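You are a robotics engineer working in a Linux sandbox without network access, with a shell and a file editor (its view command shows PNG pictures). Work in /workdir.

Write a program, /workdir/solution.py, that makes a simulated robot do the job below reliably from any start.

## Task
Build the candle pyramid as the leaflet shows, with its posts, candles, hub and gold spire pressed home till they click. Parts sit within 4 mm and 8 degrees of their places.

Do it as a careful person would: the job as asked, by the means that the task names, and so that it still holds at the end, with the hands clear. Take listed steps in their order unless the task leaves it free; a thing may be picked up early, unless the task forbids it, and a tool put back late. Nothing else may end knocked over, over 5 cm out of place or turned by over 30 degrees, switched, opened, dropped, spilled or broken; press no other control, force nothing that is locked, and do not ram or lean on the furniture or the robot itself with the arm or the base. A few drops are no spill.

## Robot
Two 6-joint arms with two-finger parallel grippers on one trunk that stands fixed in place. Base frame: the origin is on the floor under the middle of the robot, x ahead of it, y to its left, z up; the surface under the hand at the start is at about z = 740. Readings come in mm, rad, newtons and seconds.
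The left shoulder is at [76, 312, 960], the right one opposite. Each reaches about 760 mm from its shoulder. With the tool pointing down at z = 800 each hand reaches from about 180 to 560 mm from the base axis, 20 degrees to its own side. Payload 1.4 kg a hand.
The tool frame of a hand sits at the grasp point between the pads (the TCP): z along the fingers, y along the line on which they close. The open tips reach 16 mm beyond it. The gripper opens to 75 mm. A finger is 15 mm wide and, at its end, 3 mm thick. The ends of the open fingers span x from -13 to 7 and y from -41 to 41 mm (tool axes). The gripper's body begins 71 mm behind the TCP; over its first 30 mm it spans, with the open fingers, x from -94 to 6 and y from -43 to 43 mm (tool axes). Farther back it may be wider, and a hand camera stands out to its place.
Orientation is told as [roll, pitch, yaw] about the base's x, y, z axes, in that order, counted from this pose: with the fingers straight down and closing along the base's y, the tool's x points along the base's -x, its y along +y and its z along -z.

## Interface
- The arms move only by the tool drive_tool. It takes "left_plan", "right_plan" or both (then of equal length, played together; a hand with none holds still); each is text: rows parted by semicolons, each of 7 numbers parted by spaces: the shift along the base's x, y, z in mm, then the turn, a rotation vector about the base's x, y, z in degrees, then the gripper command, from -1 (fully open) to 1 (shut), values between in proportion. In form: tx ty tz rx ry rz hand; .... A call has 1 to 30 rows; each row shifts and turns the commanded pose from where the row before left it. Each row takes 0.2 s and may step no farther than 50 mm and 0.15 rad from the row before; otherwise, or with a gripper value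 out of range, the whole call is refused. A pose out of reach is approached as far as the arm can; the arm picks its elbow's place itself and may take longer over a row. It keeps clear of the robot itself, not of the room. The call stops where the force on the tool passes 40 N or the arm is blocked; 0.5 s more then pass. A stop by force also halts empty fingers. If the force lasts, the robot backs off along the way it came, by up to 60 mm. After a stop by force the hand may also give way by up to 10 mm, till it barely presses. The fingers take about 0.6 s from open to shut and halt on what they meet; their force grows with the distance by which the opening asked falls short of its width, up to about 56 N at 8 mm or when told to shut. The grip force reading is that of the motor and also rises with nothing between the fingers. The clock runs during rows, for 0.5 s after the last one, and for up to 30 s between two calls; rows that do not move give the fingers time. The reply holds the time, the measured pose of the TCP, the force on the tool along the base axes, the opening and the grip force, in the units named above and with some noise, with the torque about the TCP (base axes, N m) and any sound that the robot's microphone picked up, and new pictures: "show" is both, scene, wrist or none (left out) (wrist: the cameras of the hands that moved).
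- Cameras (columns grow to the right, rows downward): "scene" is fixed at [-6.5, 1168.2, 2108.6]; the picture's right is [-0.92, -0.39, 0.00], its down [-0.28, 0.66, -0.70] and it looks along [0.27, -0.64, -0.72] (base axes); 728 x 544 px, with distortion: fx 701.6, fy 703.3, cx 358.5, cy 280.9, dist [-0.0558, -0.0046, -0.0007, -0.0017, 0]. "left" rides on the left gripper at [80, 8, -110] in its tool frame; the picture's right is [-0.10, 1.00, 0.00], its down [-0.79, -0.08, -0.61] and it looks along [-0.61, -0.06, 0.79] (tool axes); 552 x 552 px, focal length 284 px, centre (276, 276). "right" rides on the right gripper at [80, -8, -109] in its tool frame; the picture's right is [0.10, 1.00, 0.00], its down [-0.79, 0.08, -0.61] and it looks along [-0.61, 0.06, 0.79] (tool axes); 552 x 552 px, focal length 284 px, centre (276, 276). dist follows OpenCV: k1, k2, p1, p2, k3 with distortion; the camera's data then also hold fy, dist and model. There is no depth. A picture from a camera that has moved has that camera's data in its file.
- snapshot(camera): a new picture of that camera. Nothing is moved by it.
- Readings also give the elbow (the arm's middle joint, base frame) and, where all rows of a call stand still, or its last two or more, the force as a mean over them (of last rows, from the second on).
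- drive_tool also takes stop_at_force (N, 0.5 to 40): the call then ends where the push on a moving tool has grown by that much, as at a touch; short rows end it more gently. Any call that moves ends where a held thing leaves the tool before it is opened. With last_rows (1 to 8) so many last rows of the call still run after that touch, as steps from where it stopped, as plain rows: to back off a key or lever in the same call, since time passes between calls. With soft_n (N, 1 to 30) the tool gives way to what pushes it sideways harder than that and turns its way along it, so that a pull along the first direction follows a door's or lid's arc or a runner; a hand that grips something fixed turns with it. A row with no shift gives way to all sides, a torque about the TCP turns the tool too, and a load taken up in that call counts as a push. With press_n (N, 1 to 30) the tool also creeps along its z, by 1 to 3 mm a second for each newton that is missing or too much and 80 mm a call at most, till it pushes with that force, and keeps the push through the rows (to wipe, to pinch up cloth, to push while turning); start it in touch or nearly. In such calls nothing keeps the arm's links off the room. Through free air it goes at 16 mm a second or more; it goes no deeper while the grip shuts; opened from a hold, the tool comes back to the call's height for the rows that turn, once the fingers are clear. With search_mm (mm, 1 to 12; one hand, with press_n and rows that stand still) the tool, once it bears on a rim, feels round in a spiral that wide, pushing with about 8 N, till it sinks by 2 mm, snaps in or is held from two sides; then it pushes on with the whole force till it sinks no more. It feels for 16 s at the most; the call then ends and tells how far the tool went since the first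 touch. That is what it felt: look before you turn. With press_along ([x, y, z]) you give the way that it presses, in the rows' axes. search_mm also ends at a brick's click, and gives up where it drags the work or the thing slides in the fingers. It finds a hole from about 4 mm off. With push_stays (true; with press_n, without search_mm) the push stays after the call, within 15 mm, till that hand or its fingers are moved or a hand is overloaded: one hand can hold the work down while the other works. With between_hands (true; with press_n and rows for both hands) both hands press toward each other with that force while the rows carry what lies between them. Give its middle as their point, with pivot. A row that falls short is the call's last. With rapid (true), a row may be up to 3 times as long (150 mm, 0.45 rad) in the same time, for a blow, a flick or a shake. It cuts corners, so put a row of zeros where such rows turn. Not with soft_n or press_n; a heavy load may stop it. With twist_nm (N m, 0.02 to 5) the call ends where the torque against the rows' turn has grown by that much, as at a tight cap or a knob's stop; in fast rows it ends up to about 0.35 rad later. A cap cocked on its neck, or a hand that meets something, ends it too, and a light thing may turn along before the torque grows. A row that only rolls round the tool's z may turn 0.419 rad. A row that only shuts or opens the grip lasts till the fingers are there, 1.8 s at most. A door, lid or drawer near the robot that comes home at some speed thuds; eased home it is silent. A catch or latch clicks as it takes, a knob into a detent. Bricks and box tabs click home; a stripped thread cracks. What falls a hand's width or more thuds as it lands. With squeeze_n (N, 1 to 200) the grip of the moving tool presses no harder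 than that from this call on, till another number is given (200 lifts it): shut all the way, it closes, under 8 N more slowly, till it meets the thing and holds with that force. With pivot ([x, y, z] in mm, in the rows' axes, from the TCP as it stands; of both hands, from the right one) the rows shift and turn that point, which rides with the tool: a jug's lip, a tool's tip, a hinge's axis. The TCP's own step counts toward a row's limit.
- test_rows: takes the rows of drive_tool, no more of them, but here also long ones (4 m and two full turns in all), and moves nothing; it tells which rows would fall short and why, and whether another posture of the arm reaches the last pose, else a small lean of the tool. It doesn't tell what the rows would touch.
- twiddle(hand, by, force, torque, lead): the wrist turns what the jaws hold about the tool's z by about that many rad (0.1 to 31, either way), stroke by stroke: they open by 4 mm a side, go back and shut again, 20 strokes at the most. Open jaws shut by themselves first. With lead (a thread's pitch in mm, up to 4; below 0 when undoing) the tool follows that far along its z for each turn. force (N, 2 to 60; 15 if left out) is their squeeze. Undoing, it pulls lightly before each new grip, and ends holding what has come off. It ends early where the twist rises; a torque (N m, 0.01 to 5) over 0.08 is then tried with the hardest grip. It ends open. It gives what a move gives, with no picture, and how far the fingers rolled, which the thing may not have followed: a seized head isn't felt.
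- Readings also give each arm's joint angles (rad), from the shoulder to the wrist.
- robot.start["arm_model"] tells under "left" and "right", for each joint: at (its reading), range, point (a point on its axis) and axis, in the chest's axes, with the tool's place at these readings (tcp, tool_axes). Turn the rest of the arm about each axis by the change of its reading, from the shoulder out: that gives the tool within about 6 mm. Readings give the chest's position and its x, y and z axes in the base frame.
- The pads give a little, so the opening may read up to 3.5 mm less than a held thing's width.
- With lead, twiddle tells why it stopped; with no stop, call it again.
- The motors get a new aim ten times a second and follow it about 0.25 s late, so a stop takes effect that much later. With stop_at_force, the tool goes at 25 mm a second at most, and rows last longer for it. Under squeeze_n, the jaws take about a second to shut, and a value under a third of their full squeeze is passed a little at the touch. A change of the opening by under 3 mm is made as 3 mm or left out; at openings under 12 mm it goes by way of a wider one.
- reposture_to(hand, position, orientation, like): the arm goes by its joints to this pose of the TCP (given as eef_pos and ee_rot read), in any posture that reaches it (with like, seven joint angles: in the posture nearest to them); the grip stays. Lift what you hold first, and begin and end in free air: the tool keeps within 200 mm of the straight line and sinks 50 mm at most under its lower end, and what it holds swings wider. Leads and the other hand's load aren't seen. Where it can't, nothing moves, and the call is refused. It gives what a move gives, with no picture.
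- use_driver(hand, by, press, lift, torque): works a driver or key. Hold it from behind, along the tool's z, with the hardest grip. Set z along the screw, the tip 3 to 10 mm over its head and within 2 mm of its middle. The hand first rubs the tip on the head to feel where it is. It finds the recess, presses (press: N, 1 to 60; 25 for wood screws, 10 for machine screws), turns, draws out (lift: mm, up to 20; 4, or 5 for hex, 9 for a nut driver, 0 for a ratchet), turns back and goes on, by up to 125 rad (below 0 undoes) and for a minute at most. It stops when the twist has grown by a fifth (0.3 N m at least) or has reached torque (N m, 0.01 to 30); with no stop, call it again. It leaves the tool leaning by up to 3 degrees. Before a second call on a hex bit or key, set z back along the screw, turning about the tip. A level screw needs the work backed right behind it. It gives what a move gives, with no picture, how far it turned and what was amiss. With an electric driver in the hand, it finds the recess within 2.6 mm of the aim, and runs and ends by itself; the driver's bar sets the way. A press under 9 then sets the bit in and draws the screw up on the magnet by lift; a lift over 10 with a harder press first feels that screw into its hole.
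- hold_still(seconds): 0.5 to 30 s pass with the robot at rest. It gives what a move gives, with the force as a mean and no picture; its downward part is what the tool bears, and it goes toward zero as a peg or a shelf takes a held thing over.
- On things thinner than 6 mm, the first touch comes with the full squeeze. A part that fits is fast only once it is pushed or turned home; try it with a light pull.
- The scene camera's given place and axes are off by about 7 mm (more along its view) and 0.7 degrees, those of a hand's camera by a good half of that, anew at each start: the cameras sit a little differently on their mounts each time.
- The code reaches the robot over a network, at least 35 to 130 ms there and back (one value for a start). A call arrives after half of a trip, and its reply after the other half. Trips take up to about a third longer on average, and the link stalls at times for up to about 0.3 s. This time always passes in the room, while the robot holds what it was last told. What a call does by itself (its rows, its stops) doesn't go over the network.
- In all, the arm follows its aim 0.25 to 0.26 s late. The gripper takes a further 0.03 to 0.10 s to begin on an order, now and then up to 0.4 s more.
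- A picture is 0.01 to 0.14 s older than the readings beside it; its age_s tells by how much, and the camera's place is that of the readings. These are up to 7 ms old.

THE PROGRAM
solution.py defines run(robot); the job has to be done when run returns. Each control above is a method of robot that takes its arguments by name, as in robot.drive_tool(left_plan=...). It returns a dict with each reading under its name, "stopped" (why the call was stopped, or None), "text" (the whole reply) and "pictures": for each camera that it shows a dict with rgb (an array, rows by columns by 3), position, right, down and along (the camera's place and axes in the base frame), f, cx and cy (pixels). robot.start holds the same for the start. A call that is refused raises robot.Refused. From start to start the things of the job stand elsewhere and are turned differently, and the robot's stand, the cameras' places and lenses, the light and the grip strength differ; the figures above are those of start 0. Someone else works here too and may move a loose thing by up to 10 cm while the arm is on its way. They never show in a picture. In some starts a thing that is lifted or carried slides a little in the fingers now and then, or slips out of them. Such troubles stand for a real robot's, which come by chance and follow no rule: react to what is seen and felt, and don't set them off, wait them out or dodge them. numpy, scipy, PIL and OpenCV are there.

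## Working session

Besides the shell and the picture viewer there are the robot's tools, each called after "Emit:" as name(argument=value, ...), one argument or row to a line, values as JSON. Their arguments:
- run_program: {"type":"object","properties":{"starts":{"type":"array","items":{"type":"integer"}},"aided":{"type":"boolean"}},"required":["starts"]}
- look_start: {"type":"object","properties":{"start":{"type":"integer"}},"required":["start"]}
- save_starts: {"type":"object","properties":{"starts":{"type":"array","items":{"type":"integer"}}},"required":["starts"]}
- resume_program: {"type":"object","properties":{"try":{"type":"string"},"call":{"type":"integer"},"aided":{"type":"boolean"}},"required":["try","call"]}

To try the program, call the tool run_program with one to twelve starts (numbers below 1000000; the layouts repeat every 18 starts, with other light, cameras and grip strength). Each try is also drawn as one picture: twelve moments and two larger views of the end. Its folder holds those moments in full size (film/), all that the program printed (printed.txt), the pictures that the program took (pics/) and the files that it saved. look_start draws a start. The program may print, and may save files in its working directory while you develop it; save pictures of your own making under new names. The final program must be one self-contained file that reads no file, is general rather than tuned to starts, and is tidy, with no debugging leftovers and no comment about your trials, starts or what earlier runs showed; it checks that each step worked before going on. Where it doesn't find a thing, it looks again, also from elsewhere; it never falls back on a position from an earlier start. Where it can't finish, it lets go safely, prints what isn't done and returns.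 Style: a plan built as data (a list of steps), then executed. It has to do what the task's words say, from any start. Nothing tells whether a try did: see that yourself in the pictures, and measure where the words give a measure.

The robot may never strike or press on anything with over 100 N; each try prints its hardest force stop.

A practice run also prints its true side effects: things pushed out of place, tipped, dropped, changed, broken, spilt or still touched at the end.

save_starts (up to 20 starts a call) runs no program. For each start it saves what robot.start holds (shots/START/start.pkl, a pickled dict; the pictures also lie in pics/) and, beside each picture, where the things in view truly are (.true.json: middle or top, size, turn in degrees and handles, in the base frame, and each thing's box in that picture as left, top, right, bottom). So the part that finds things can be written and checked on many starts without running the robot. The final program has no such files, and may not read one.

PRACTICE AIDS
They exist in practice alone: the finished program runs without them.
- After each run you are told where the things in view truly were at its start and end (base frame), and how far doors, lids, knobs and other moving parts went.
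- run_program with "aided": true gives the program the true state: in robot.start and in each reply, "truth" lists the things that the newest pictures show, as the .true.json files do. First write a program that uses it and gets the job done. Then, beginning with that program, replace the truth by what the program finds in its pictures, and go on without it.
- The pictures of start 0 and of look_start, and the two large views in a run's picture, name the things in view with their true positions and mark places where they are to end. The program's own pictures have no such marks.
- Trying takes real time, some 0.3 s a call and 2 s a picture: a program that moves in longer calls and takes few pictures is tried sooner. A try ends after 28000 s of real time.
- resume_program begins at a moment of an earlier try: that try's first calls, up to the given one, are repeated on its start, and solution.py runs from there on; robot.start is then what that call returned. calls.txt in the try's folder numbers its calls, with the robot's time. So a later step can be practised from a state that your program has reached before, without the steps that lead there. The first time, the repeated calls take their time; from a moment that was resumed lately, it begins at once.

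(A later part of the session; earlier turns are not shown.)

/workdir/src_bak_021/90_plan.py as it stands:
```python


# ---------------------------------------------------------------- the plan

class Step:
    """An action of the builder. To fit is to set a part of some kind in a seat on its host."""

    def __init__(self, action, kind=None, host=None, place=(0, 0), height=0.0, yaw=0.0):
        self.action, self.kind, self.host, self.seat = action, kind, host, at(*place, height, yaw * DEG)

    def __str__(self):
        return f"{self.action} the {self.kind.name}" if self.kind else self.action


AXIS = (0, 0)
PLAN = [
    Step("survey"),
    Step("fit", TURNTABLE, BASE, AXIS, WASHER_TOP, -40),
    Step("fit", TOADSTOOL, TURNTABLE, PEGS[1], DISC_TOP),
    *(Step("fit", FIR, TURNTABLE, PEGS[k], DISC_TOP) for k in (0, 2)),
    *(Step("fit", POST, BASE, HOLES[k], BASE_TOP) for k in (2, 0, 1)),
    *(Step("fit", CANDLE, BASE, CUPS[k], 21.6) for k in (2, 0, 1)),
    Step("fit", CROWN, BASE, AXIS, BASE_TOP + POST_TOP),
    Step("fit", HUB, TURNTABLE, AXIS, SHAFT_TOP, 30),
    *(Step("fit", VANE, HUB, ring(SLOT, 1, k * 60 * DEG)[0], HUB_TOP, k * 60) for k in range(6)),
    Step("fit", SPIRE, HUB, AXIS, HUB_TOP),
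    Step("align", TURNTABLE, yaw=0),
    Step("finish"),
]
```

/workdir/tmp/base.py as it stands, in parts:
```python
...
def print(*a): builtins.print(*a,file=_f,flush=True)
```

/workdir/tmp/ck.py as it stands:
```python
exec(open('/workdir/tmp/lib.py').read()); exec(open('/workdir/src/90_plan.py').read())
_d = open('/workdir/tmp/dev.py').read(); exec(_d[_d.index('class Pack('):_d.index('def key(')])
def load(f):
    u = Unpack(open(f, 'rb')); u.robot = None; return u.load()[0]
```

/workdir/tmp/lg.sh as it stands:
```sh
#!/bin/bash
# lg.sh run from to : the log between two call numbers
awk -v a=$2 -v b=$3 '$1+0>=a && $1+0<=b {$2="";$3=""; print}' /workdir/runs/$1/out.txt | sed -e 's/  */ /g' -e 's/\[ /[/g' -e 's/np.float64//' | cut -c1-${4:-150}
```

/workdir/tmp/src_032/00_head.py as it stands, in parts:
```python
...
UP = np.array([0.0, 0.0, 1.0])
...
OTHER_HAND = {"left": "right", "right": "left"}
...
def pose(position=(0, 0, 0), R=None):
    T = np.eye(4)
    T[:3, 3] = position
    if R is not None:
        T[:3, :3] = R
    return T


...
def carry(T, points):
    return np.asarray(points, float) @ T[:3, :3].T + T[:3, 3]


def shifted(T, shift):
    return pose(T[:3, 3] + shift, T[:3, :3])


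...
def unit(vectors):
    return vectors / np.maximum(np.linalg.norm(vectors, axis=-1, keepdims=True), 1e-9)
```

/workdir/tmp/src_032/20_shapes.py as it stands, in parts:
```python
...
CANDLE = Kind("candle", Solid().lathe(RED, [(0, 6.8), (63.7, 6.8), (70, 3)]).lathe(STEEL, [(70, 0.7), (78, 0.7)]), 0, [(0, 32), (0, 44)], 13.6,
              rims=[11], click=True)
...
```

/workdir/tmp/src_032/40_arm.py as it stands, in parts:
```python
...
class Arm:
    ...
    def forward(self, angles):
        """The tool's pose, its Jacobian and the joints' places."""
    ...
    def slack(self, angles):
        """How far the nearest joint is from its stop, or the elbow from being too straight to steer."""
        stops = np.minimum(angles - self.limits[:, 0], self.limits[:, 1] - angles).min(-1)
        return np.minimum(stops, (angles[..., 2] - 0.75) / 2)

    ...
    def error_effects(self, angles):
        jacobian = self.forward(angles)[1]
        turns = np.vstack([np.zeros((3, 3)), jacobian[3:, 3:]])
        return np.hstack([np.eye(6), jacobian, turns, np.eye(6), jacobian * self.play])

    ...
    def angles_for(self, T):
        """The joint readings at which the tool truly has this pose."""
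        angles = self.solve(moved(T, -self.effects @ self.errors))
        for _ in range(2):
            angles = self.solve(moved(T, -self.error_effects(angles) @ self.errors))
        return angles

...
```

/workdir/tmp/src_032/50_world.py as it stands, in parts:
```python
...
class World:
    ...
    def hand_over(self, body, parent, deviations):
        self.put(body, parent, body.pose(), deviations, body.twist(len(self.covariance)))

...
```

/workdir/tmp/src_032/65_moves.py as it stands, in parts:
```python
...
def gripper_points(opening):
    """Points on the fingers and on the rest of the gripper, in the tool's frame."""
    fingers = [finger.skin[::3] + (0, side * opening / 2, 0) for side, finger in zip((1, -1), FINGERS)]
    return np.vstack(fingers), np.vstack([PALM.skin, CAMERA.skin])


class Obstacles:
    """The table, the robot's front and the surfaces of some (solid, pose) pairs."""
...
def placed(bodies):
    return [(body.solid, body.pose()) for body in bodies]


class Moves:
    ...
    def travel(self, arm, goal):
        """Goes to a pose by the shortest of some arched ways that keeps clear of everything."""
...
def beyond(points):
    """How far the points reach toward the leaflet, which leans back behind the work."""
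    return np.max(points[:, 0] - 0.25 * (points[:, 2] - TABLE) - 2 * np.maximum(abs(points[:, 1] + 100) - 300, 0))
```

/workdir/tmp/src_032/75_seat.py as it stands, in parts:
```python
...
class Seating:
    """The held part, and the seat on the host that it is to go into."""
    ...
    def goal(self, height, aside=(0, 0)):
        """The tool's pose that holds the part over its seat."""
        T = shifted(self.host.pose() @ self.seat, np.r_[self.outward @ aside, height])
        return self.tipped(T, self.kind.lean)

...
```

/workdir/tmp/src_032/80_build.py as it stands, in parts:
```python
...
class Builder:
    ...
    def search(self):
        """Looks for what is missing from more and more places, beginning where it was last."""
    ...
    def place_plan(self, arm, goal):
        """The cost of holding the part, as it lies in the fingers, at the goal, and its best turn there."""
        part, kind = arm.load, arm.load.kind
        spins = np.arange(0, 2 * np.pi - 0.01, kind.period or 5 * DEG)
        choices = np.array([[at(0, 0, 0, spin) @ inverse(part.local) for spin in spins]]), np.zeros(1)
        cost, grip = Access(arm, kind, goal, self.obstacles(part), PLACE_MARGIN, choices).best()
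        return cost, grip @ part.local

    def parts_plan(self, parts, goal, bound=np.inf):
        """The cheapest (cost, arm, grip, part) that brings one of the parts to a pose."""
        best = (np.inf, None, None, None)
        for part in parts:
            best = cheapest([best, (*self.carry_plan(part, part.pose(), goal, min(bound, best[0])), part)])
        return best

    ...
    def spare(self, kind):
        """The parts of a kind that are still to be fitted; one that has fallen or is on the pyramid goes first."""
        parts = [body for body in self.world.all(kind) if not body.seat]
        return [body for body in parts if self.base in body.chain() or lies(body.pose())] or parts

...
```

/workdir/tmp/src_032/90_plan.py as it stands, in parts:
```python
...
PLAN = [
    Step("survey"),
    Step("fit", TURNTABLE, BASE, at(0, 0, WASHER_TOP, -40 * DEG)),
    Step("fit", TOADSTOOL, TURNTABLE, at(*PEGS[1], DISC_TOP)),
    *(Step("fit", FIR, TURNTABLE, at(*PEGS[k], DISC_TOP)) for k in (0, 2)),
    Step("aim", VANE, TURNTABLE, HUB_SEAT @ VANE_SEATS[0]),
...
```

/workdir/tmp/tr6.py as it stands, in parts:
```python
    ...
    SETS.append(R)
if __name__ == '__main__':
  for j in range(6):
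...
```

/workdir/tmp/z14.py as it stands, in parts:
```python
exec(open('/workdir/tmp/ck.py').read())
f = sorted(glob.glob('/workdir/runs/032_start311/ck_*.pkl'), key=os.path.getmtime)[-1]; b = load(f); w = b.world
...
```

View /workdir/runs/032_start311/film.png

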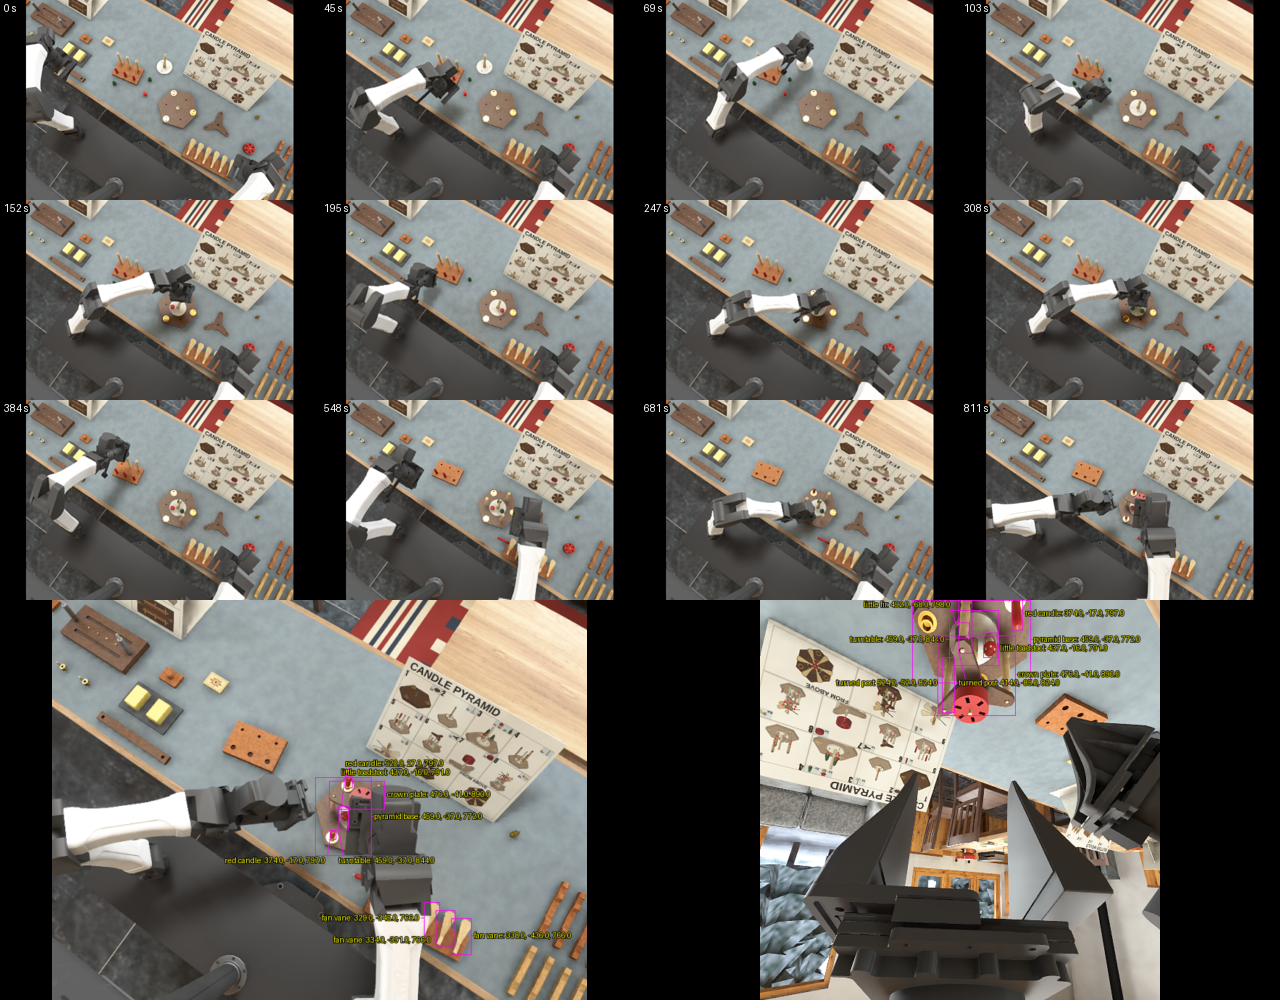

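```bash
cd /workdir && cat > tmp/z15.py <<'EOF'
exec(open('/workdir/tmp/ck.py').read())
def setarm(arm, T):
    arm.angles = arm.command = arm.angles_for(T); arm.read = arm.forward(arm.angles)[0]; arm.effects = arm.error_effects(arm.angles)
def report(b, arm, goal):
    w = b.world; other = w.arms[OTHER_HAND[arm.name]]
    cloud = np.vstack(gripper_points(max(arm.opening, arm.gap)))[::2]
    if arm.load: cloud = np.vstack([cloud, carry(arm.load.local, arm.load.solid.skin[::3])])
    for T in (arm.pose(), goal):
        print('end', T[:3, 3], T[:3, 2], 'beyond', beyond(carry(T, cloud)), arm.angles_for(T))
        for h in (0, 35, 70, 120, 180, 240):
            inward = np.r_[unit(arm.foot - T[:2, 3]), 0]; G = shifted(T, UP * h + inward * 0.7 * max(0, h - 70))
            near = sorted((round(Obstacles(placed([x])).tree.query(carry(G, cloud))[0].min(), 1), x.kind.name) for x in w.parts if x is not arm.load)[:2]
            print('  ', h, 'slack %.2f' % arm.slack(arm.angles_for(G)), near)
if __name__ == '__main__':
    f = sorted(glob.glob('/workdir/runs/032_start315/ck_*.pkl'), key=os.path.getmtime)[-1]; b = load(f); w = b.world
    step = PLAN[9]; goal = b.base.pose() @ step.seat
    cost, arm, grip, part = b.parts_plan(b.spare(CANDLE), goal); print(cost, arm.name)
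    T = part.pose() @ grip; setarm(arm, T); w.hand_over(part, arm, np.zeros(6)); arm.load = part; arm.opening = 0; arm.gap = 12.6; setarm(arm, shifted(T, UP * 33))
    cost, spin = b.place_plan(arm, goal); print(cost)
    s = Seating(b, arm, b.base, step.seat @ spin); report(b, arm, s.goal(35))
    b.moves.glide = lambda arm, path: print('ok', len(path))
    b.moves.travel(arm, s.goal(35))
EOF
python tmp/z15.py 2>&1 | tail -22
```

```text
7.928335726543409
end [571.   357.43 839.48] [ 0.6   0.04 -0.8 ] beyond 314.6622243748776 [-0.1   0.65  1.61  0.25  1.56  0.01]
   0 slack 0.43 [(np.float64(21.0), 'post rack'), (np.float64(41.9), 'candle')]
   35 slack 0.40 [(np.float64(42.4), 'candle'), (np.float64(56.0), 'post rack')]
   70 slack 0.36 [(np.float64(55.4), 'candle'), (np.float64(91.0), 'post rack')]
   120 slack 0.39 [(np.float64(100.5), 'candle'), (np.float64(140.3), 'candle')]
   180 slack 0.38 [(np.float64(167.8), 'candle'), (np.float64(198.2), 'candle')]
   240 slack 0.33 [(np.float64(238.6), 'candle'), (np.float64(263.6), 'candle')]
end [511.   -97.72 857.15] [ 0.47 -0.38 -0.8 ] beyond 507.9265593407983 [0.74 1.02 0.87 0.61 1.6  0.08]
   0 slack 0.06 [(np.float64(17.6), 'turntable'), (np.float64(21.4), 'post')]
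   35 slack -0.00 [(np.float64(29.3), 'post'), (np.float64(32.1), 'turntable')]
   70 slack -0.11 [(np.float64(51.9), 'turntable'), (np.float64(55.4), 'post')]
   120 slack -0.00 [(np.float64(43.7), 'turntable'), (np.float64(49.0), 'post')]
   180 slack 0.02 [(np.float64(55.3), 'turntable'), (np.float64(87.6), 'post')]
   240 slack -0.03 [(np.float64(116.9), 'turntable'), (np.float64(147.8), 'post')]
Traceback (most recent call last):
  File "/workdir/tmp/z15.py", line 22, in <module>
    b.moves.travel(arm, s.goal(35))
    ~~~~~~~~~~~~~~^^^^^^^^^^^^^^^^^
  File "/workdir/src/65_moves.py", line 190, in travel
    raise Trouble(f"the {arm.name} arm finds no clear way")
Trouble: the left arm finds no clear way
```

```bash
cd /workdir && F='s/hand \[.*//'; bash tmp/lg.sh 032_start304 281 287 150 | sed -e "$F" | head -16; echo; bash tmp/lg.sh 032_start310 57 64 150 | sed -e "$F" | head -18 | tail -14; echo; bash tmp/lg.sh 032_start317 106 128 150 | sed -e "$F" | head -30;  echo; bash tmp/lg.sh 032_start300 267 292 150 | sed -e "$F" | head -48
```

```text
281 grip 0.00 gap 0.0 F [-0.03 0.19 -0.71]
281 TROUBLE forced drop
281 recover None
282 relax F [-0.5 0.1 0.4] OFF [-53.49 121.13 129.26] tilt 0.8
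283 grip 30 gap 30.0 F [0.53 0.56 0.34]
284 line <411.0 -40.3 988.8 p37 h48> err [0.42 0.18 -1.4 ] F [-0.4 0.3 -0.9]
285 travel right <336.6 -81.9 1060.0 p17 h36> [0.49 0.7 0.12] q3 1.19
286 look right base 0.72/189
286 confirm candle post rack 1 False
286 confirm candle base 2 False
286 confirm candle None 0 False
286 confirm candle None 4 True <405.9 -48.6 766.9 p87 h-35> ((0.8628677118819542), 38)
286 search
286 fit fit the candle
286 misfit 130.74 aside 5.42 high 87.0 deg, clicks 3 popped 0
286 relay <508.3 -129.9 761.5 p0 h-13>

59 grip 30 gap 30.0 F [-0.32 0.51 -0.31]
60 line <463.6 -24.1 888.7 p45 h-38> err [0.71 0.23 -0.59] F [0.3 0.2 -1.2]
61 travel left <285.0 330.0 1000.0 p14 h0> [0.86 -0.94 2.23] q3 1.94
62 travel right <387.6 -71.4 1004.0 p17 h33> [-3.46 -0.4 3.44] q3 1.22
63 look right base 0.71/219
63 confirm toadstool turntable 2 False
63 confirm toadstool None 1 False
63 confirm toadstool None 5 True <468.0 -34.7 780.7 p84 h-62> ((0.8090210625618173), 32)
63 search
63 fit fit the toadstool
63 misfit 8.25 aside 9.99 high 84.0 deg, clicks 0 popped 0
63 pick right toadstool <-6.8 8.1 31.3 p56 h-50>
63 reach right toadstool <-6.8 8.1 31.3 p56 h-50> 39.00
63 TROUBLE the right arm finds no clear way

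106 grip 0.00 gap 0.0 F [-0.9 0.63 0.28]
106 TROUBLE forced drop
106 recover None
107 relax F [-0.8 0.9 -0.9] OFF [5.05 -3.3 30.51] tilt 0.2
108 grip 30 gap 29.9 F [-0.65 0.5 0.28]
109 line <479.1 -11.1 882.8 p44 h-35> err [1.04 -0.6 -0.97] F [0.4 -0.6 -0.9]
110 travel left <285.0 330.0 1000.0 p14 h0> [0. -1.46 0.01] q3 1.96
111 travel right <410.6 -54.7 996.5 p17 h33> [-1.3 -1.43 2.52] q3 1.07
112 look right base 0.72/255
112 confirm fir turntable 2 False
112 confirm fir None 0 False
112 confirm fir None 5 True <437.1 -29.1 772.8 p79 h-85> ((0.7544913302801638), 45)
112 search
112 fit fit the fir
112 misfit 49.13 aside 2.48 high 100.2 deg, clicks 0 popped 0
112 pick right fir <-8.1 6.8 30.8 p56 h-40>
112 reach right fir <-8.1 6.8 30.8 p56 h-40> 37.00
113 travel right <444.5 -60.5 822.4 p45 h-74> [-0.59 0.46 -0.25] q3 1.70
114 look right fir 0.82/58 base 0.72/167
115 line <444.9 -60.3 791.8 p46 h-74> err [-0.2 -0.58 1.03] F [-1. -0.7 0.4]
116 look right fir 0.70/69 base 0.70/181
117 line <444.7 -60.4 777.9 p46 h-74> err [0.16 0.93 10.33] F [-0.7 -2.5 3.4]
120 TROUBLE the fingers do not get round the fir
120 recover fir
121 relax F [0.1 0.4 -0.1]
122 line <449.3 -60.0 832.4 p46 h-74> err [-0.09 -1.07 -4.86] F [-0.2 -0.6 -1.3]
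123 travel right <363.9 -69.8 969.0 p17 h35> [-0. -1.51 -1. ] q3 1.51
124 look right base 0.83/225
124 search
124 fit fit the fir

267 !! heard: thud
267 grip 22.50 gap 22.4 F [2.13 1.59 -0.02]
268 grip 0.00 gap 0.0 F [1.23 0.94 -0.24]
268 TROUBLE forced drop
268 recover None
269 relax F [-0.5 -0.5 -0.2] OFF [22.29 225.5 156.27] tilt 4.3
270 grip 30 gap 30.1 F [-0.74 -0.79 -0.51]
271 line <513.7 87.4 1025.5 p58 h60> err [0.57 1.31 -0.36] F [-2.3 -0.3 0.1]
272 travel right <285.0 -330.0 1000.0 p14 h0> [-0.6 -0.16 -1.61] q3 1.94
273 travel left <423.8 122.6 1051.1 p21 h-24> [-0.5 0.31 -0.58] q3 1.11
274 look left base 0.84/187
274 confirm candle post rack 1 False
274 confirm candle base 2 False
274 confirm candle None 0 False
274 confirm candle None 4 True <516.7 91.7 746.8 p89 h66> ((0.8324237596076631), 40)
274 search
274 fit fit the candle
274 misfit 225.24 aside -14.61 high 89.0 deg, clicks 3 popped 0
274 relay <569.5 -127.2 761.4 p0 h13>
274 pick left candle <0.0 11.5 32.8 p70 h-90>
274 reach left candle <0.0 11.5 32.8 p70 h-90> 27.60
275 travel left <517.0 59.1 803.9 p21 h-88> [2.97 -2.49 2.14] q3 1.07
276 look left candle 0.79/65 base 0.83/154
276 TROUBLE the candle has been moved
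276 recover None
277 relax F [-2. 0.8 -0.5]
278 line <522.2 57.8 857.6 p21 h-88> err [-0.82 -0.58 -2.09] F [-0.1 0.8 -1.2]
278 search
278 fit fit the candle
278 misfit 227.10 aside -14.49 high 70.2 deg, clicks 3 popped 0
278 pick right candle <-8.1 6.8 55.8 p59 h140>
278 reach right candle <-8.1 6.8 55.8 p59 h140> 27.60
279 travel left <285.0 330.0 1000.0 p14 h0> [-0.93 -1.32 1.25] q3 1.96
280 travel right <499.7 45.6 816.4 p51 h106> [2.65 -1.35 3.06] q3 1.60
281 TROUBLE the candle does not show where it should
281 look right candle 0.00/0 base 0.77/71
281 recover candle
282 relax F [-0.2 -0.6 -0.4]
283 line <500.6 46.9 870.7 p50 h106> err [0.47 -1.02 -2.37] F [0.6 1.1 -1.4]
284 travel right <285.0 -330.0 1000.0 p14 h0> [1.95 -0.26 -0.61] q3 1.93
285 travel left <435.5 117.2 944.1 p17 h-24> [1.51 0.22 -0.51] q3 1.44
286 look left base 0.84/170
286 search
286 fit fit the candle
286 misfit 227.08 aside -14.88 high 69.5 deg, clicks 3 popped 0
286 pick right candle <-8.1 6.8 55.8 p59 h140>
286 reach right candle <-8.1 6.8 55.8 p59 h140> 27.60
287 travel left <285.0 330.0 1000.0 p14 h0> [-1.32 -2.38 -2.54] q3 1.97
```

```bash
cd /workdir && python - <<'EOF'
import cv2, numpy as np
ims=[cv2.imread(f'runs/032_start{a}/v{b:04d}.jpg') for a,b in ((300,276),(317,116),(310,63),(304,286))]
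ims=[cv2.resize(i[:620,150:950],None,fx=.8,fy=.8,interpolation=cv2.INTER_AREA) for i in ims]
cv2.imwrite('tmp/o.jpg',np.vstack([np.hstack(ims[:2]),np.hstack(ims[2:])]))
EOF
bash tmp/lg.sh 032_start304 286 287 150 | tail -14 | head -6; bash tmp/lg.sh 032_start300 300 330 150 | grep -v "line\|relax\|WATCH" | sed -e 's/hand \[.*//' | head -30
```

```text
286 look right base 0.72/189
286 confirm candle post rack 1 False
286 confirm candle base 2 False
286 confirm candle None 0 False
286 confirm candle None 4 True <405.9 -48.6 766.9 p87 h-35> ((0.8628677118819542), 38)
286 search
300 CHECKPOINT before step 10 call 300 real 2129 s
300 === STEP 10 fit the candle
300 fit fit the candle
300 misfit 280.43 aside -16.19 high 0.1 deg, clicks 4 popped 0
300 pick left candle <-5.4 0.0 48.7 p37 h0>
300 reach left candle <-5.4 0.0 48.7 p37 h0> 27.60
301 travel right <285.0 -330.0 1000.0 p14 h0> [-0.88 3.21 -1.77] q3 1.95
302 travel left <474.0 350.6 859.8 p36 h6> [0.21 -0.06 0.12] q3 2.10
303 look left candle 0.80/58
305 look left candle 0.82/59
307 grip 0.00 gap 12.8 F [-0.13 0.01 2.27]
309 look left candle 0.77/62 
309 seating
310 travel left <530.1 23.0 844.6 p36 h-36> [0.29 -0.13 0.37] q3 1.43
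311 look left candle 0.72/60 base 0.78/126 candle 0.36/61 OFF [1.4 0.77 35.04] tilt 0.1 
311 enter 11 -1.00 11
313 look left candle 0.69/56 base 0.81/102 candle 0.41/75 OFF [-0.51 1.07 11.56] tilt 0.3 
315 look left candle 0.67/55 base 0.81/105 OFF [-1.14 0.41 11.8 ] tilt 0.6 
316 sink -1.00
317 bottom_out
318 push 7 F [0.7 -0.4 9.5] gap 12.8 OFF [-0.99 1.15 -1.47] tilt 0.4
319 !! heard: snap
319 push 12 F [-1.5 0.1 12.9] gap 12.8 OFF [-2.61 1.13 -4.27] tilt 0.7
319 let_go left base
321 grip 20.30 gap 20.8 F [-1.05 0.6 -0.3 ]
323 look left candle 0.77/58 base 0.79/124
323 misfit 1.01 aside -0.53 high 0.8 deg, clicks 5 popped 0
324 CHECKPOINT before step 11 call 324 real 2266 s
324 === STEP 11 fit the candle
324 fit fit the candle
```

View /workdir/tmp/o.jpg

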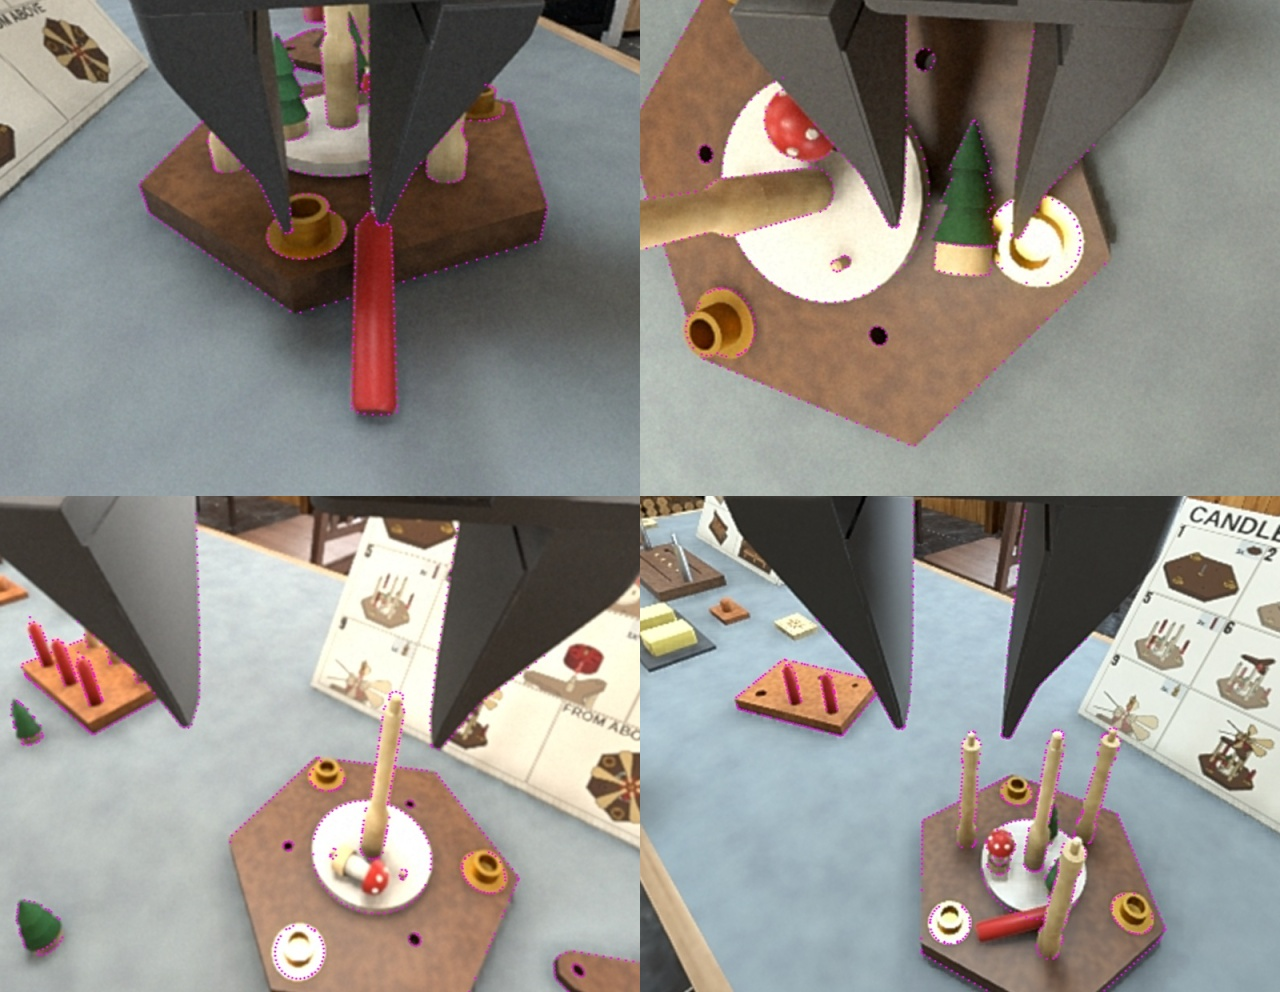

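```bash
cd /workdir && bash tmp/lg.sh 032_start310 612 648 150 | grep -v "best_spin" | cut -c1-130| head -52; cat > tmp/touch.py <<'EOF'
import sys, glob, re
for d in sorted(glob.glob('/workdir/runs/%s*' % sys.argv[1])):
    out = []; 
    for l in open(d + '/out.txt'):
        if '=== STEP' in l: out.append([l.split()[-1][:2], 0, 0])
        if ' look ' in l and 'OFF' in l: out[-1][1] += 1; prev = True
        elif ' line ' in l and 'OFF' in l and prev: out[-1][2] += 1; prev = False
    print(d[-3:], ' '.join('%s%d/%d' % (n, t, k) for n, k, t in out if k))
EOF
python tmp/touch.py 032
```

```text
612 WATCH right vane 0.80/53 OFF [2.08 0.53 40.85] tilt 8.5 hand [13.25 -0.13 13.35]
613 look right vane 0.62/38 vane r 0.86/238 base 0.73/61 OFF [1.91 0.5 40.78] tilt 8.5 hand [13.4 -0.1 13.71]
614 enter 15.50 -1.00 11
616 WATCH right vane 0.85/59 OFF [-0.01 0.02 18.28] tilt 7.0 hand [13.36 -0.1 13.74]
617 look right vane 0.58/38 vane r 0.85/223 base 0.67/47 OFF [0.47 -0.9 18.1 ] tilt 7.3 hand [13.33 -0.07 13.84]
619 WATCH right vane 0.81/63 OFF [-0.99 0.34 16.58] tilt 6.8 hand [13.19 0. 13.98]
620 look right vane 0.50/38 vane r 0.83/228 base 0.73/45 OFF [-1.35 0.86 16.71] tilt 6.8 hand [13.22 -0.06 13.8 ]
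622 WATCH right vane 0.83/62 OFF [-0.97 0.02 18.15] tilt 6.7 hand [13.19 -0.11 13.72]
623 look right vane 0.55/38 vane r 0.84/221 base 0.70/47 OFF [-0.72 -0.39 18.11] tilt 6.8 hand [13.26 -0.13 13.76]
624 line <368.3 -339.3 795.1 p37 h-8> err [0.41 0.36 0.69] F [0.6 -0.1 0.4] OFF [-0.28 0.03 12.18] tilt 6.7
625 line <365.7 -338.5 793.0 p42 h-8> err [0.15 -0.46 -0.01] F [0.5 0.2 0.7] OFF [-0.26 -0.31 9.18] tilt 2.0
625 sink -1.00
626 line <365.8 -338.9 787.5 p42 h-8> err [-0.03 0.58 -0.17] F [1.2 -0.8 0.8] OFF [-0.5 0.2 3.51] tilt 2.2
627 line <366.0 -338.4 782.8 p42 h-8> err [0.01 0.17 0.97] F [-0.8 -0.6 3.6] OFF [-0.28 0.36 -0.03] tilt 2.2
627 let_go right vane rack
628 relax F [-1.9 -0.4 0.7] OFF [-0.1 0.12 0.21] tilt 2.3
629 grip 16.50 gap 16.8 F [-0.76 -0.09 0.02]
630 line <366.3 -338.9 829.1 p42 h-8> err [1.67 0.68 -0.53] F [-0.6 -0.7 -1.4]
631 WATCH right vane 0.76/53
632 look right vane 0.64/50 base 0.65/55
632 TROUBLE the vane lay badly in the fingers
632 recover None
633 relax F [-0.7 -0.4 -0.5]
634 line <367.9 -338.8 879.1 p42 h-8> err [0.95 -0.39 0.25] F [0.1 -0.3 -0.6]
634 search
634 fit fit the vane
634 misfit 380.93 aside -172.11 high 3.8 deg, clicks 7 popped 0
634 aim fit the vane
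634 turn_rotor 1.30 0.19
634 pick right vane <-0.6 0.0 18.8 p50 h0>
634 reach right vane <-0.6 0.0 18.8 p50 h0> 24.00
635 travel left <285.0 330.0 1000.0 p14 h0> [-1.05 -1.53 4.57] q3 1.93
636 travel right <358.9 -382.7 829.1 p47 h-8> [0.5 -0.85 0.6 ] q3 2.75
637 confirm vane vane rack 1 False
637 mend vane ((0.4489382416969163), 51) <358.5 -383.9 765.3 p4 h-8>
637 look right vane 0.45/51 base 0.72/31
638 line <358.8 -382.8 798.1 p47 h-8> err [-0.74 0.51 -0.98] F [0.5 0.1 1.6]
639 look right vane 0.48/52 base 0.71/26
640 line <358.7 -382.8 784.1 p47 h-8> err [-0.69 -0.19 -1.02] F [-1.6 0.2 1. ]
641 grip 0.00 gap 9.0 F [0.33 0.03 0.93]
642 line <357.9 -382.9 820.6 p47 h-8> err [0.48 0. -0.06] F [-0.5 0. -0.5]
643 look right vane 0.72/37 base 0.72/31 hand [13.11 0.06 12.7 ]
643 seating
644 travel right <510.1 -31.7 995.1 p43 h46> [0.79 -0.42 -0.12] q3 1.26
644 stand_by
645 travel left <402.2 38.0 1046.4 p52 h-36> [-0.31 0.25 -0.31] q3 1.80
646 WATCH right vane 0.57/34 base 0.80/55 OFF [1.35 -0.29 38.18] tilt 6.7 hand [13.57 0.13 13.79]
647 look right vane 0.68/41 hub 0.84/48 OFF [1.29 -0.91 38.37] tilt 7.4 hand [12.96 0.1 13.52]
648 enter 15.50 -1.00 11
300 tu1/3 to1/3 fi1/3 fi1/3 po1/4 po1/2 po1/2 ca1/3 ca1/3 pl3/7 hu1/2 va1/3 va1/2 va1/2 va1/4 va2/6 va1/4 sp3/6
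302 tu1/3 to1/2 fi1/2 fi1/3 po1/3 po1/2 po1/4 ca1/3 ca1/3 ca1/3 pl2/5 hu1/2 va1/3 va1/3 va1/2 va1/2 va1/3 va1/3 sp1/3
303 tu1/5 to1/3 fi1/5 fi1/4 po1/3 po1/4 po2/8 ca1/2 ca1/2 ca1/4 pl2/4 hu1/2 va1/3 va1/3 va1/3 va2/5 va1/3 va1/4 sp1/3
304 tu1/3 to1/2 fi1/3 fi1/3 po1/3 po1/2 po1/4 ca1/3 ca1/3 pl2/5 hu1/3 va3/9 va1/2 va1/2 va1/4 va1/2 va1/4 sp1/4
305 tu1/2 to1/3 fi1/2 fi1/4 po1/4 po1/4 po1/4 ca1/2 ca1/3 ca2/4 pl2/3 hu1/4 va1/3 va1/3 va1/2 va1/3 va1/3 va1/3 sp1/4
306 tu1/4 to1/3 fi1/4 fi1/3 po1/3 po1/2 po1/3 ca1/3 ca1/2 ca1/4 pl2/4 hu1/3 va1/3 va1/2 va1/2 va1/2 va2/4 va1/3 sp1/2
307 tu1/5 to1/3 fi1/3 fi1/3 po1/3 po1/2 po1/2 ca1/3 ca1/3 ca1/5 pl2/4 hu1/3 va2/6 va1/2 va1/2 va1/3 va1/4 va2/7 sp1/4
309 tu1/2 to1/2 fi1/4 fi1/3 po1/3 po1/2 po1/2 ca1/4 ca1/3 ca1/3 pl3/7 hu1/2 va2/7 va1/3 va1/2 va1/3 va1/3 va1/2 sp1/3
310 tu1/4 fi1/2 fi1/3 po1/3 po1/3 po1/4 ca1/4 ca1/3 ca1/4 pl2/5 hu1/3 va1/2 va1/4 va1/3 va2/5 va2/7 va1/2 sp1/3
311 tu1/3 to1/3 fi1/2 fi1/2 po1/3 po1/3 po1/2 ca1/3 ca1/3 pl3/7 hu1/4
315 tu1/4 to1/2 fi4/13 fi1/4 po1/4 po1/2 po1/3
317 tu1/3 to1/3 fi1/2 po1/4 po1/2 po1/5 ca1/2 ca1/4 ca1/3 pl2/5 hu1/4 va1/3 va2/8 va1/4 va1/4 va1/3 va1/3 sp1/4
```

```bash
cd /workdir && bash tmp/lg.sh 032_start310 600 611 150 | grep -v "best_spin" | cut -c1-130| head -22; cat > tmp/low.py <<'EOF'
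import sys, glob, re
for d in sorted(glob.glob('/workdir/runs/%s*' % sys.argv[1])):
    out = []
    for l in open(d + '/out.txt'):
        m = re.search(r'^ *(\d+).* (look|WATCH) \w+ (\w+)[ a-z]* (\d\.\d\d)/(\d+)', l)
        if m and float(m[4]) < float(sys.argv[2]): out.append('%s%s:%s %s/%s' % (m[1], m[2][0], m[3][:4], m[4][1:], m[5]))
    print(d[-3:], len(out), ' '.join(out[:14]))
EOF
python tmp/low.py 032 0.5; grep -h " mend " runs/032*/out.txt | awk '{print $5}' | sort | uniq -c; grep " confirm .*True" runs/032*/out.txt | awk '$1!~/start...\/out.txt:$/ && $2>40' | grep -v "None" | sed -e 's/runs.032_start//' -e 's/  */ /g' | cut -c1-130
```

```text
600 line <404.7 -20.9 993.2 p38 h-18> err [-0.49 -0.73 -3.61] F [-1.3 -1.2 -0.5]
601 look right vane 0.82/66 base 0.85/101 hub 0.40/38 toadst 0.23/38
601 pick right vane <1.1 0.0 19.5 p44 h0>
601 reach right vane <1.1 0.0 19.5 p44 h0> 24.00
602 travel right <375.3 -337.9 829.5 p42 h-7> [-0.44 -1.14 0.97] q3 2.63
603 look right vane 0.65/49 base 0.63/58
604 line <375.3 -338.0 798.5 p41 h-7> err [-0.54 -0.4 -1.68] F [0.7 0.4 0. ]
605 look right vane 0.51/41 base 0.66/48
606 line <375.2 -338.0 784.5 p41 h-7> err [-0.86 0.87 -0.49] F [0.2 0. 1.7]
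607 grip 0.00 gap 9.0 F [0.07 0.33 1.29]
608 line <374.4 -336.9 821.6 p41 h-7> err [0.95 0.09 0.29] F [0.9 -0.2 -2.1]
609 confirm vane rack None 1 True <369.8 -315.6 740.0 p0 h-9> ((0.8361765183061892), 220)
609 mend vane rack ((0.8361765183061892), 220) <369.8 -315.6 740.0 p0 h-9>
609 look right vane 0.62/41 base 0.69/51 hand [13.35 -0.21 13.27]
609 put_aside right
609 seating
610 travel right <370.6 -338.6 822.6 p35 h-7> [1.51 -0.13 1.18] q3 2.54
610 stand_by
611 travel left <305.2 -225.6 873.6 p52 h-64> [-1.42 0.31 0.25] q3 1.55
300 3 281l:cand .00/0 289l:cand .00/0 299l:cand .00/0
302 0 
303 0 
304 0 
305 2 22l:turn .19/132 568W:vane .47/44
306 0 
307 0 
309 0 
310 7 432l:vane .47/53 547l:vane .42/79 556l:vane .46/49 558l:vane .43/49 637l:vane .45/51 639l:vane .48/52 678l:vane .43/44
311 0 
315 0 
317 1 22l:turn .13/181
      4 crown
      5 turntable
      4 vane
300/out.txt:360 682 2469 confirm crown plate right 14 True <289.0 98.1 763.8 p2 h83> (np.float64(0.713641829928104), 157)
304/out.txt:385 784 2825 confirm crown plate right 14 True <479.4 -43.6 901.8 p2 h-13> (np.float64(0.6786425582177021), 155)
304/out.txt:394 798 2868 confirm crown plate base 1 True <482.7 -43.1 885.6 p0 h-13> (np.float64(0.67698055725004), 108)
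311/out.txt:353 732 2915 confirm crown plate right 14 True <460.8 -35.9 899.8 p1 h-13> (np.float64(0.6921670492292453), 119)
```

```bash
cd /workdir && python - <<'EOF'
import pickle, glob, numpy as np
for run, a, b in (('032_start300', 105, 145), ('032_start305', 120, 160)):
    for f in sorted(glob.glob(f'runs/{run}/p0*.pkl')):
        c = int(f[-8:-4])
        if a <= c <= b:
            parts = pickle.load(open(f, 'rb'))[5]; n, T, q, h = [p for p in parts if p[0] == 'turntable'][0]
            print(c, '%.0f' % np.degrees(np.arctan2(T[1, 0], T[0, 0])), np.round(q, 2) if q else '', end=' | ')
    print()
EOF
grep -h "stroke \|best_spin [^0]" runs/032*/out.txt | grep -A1 "turntable turntable" | grep -v "^--" | awk '{ if ($4=="stroke") printf "\n%s %s %s %s", $1, $9, $10, $NF; else printf " -> %s (%s)", $5, $1}' | head -60 | column -c 160; bash tmp/lg.sh 032_start300 113 122 150 | head -14
```

```text
105 82 [ 0.78 95.  ] | 112 83 [  0.76 168.  ] | 115 83 [ 0.76 94.  ] | 117 83 [  0.64 169.  ] | 125 -26 [ 0.86 92.  ] | 127 -1 [  0.82 131.  ] | 131 -1 [ 0.76 94.  ] | 133 -0 [  0.66 162.  ] | 142 -84 [ 0.86 89.  ] | 145 -84  | 
120 69 [  0.79 128.  ] | 122 69 [  0.82 102.  ] | 128 70 [  0.78 163.  ] | 131 70 [  0.78 112.  ] | 133 70 [  0.66 175.  ] | 140 -34 [ 0.84 96.  ] | 142 -13 [  0.76 108.  ] | 146 -10 [  0.78 106.  ] | 148 -8 [  0.66 167.  ] | 156 -80 [  0.87 106.  ] | 159 -80  | 
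113 CHECKPOINT before step 4 call 113 real 661 s
113 === STEP 4 fit the fir
113 fit fit the fir
113 misfit 357.01 aside -30.27 high 0.1 deg, clicks 0 popped 0
113 aim fit the fir
113 turn_rotor -1.73 0.19
113 stroke_plan (1.66 left <-1.6 8.9 100.3 p50 h-80> turntable turntable -1.47)
113 stroke left <-1.6 8.9 100.3 p50 h-80> turntable turntable -1.47
113 reach left turntable <-1.6 8.9 100.3 p50 h-80> 26.00
114 travel left <498.8 -62.0 960.7 p50 h3> [-0.17 1.76 3.45] q3 1.04
115 look left turnta 0.76/94 base 0.82/75
116 line <498.8 -61.9 876.9 p50 h3> err [1.58 -0.27 1.47] F [-0.4 -0.4 1.6]
117 look left turnta 0.64/169 base 0.80/137
118 line <498.7 -62.1 862.9 p50 h3> err [0.32 -0.62 1.22] F [0.1 0.4 0.2]bash: column: command not found
```

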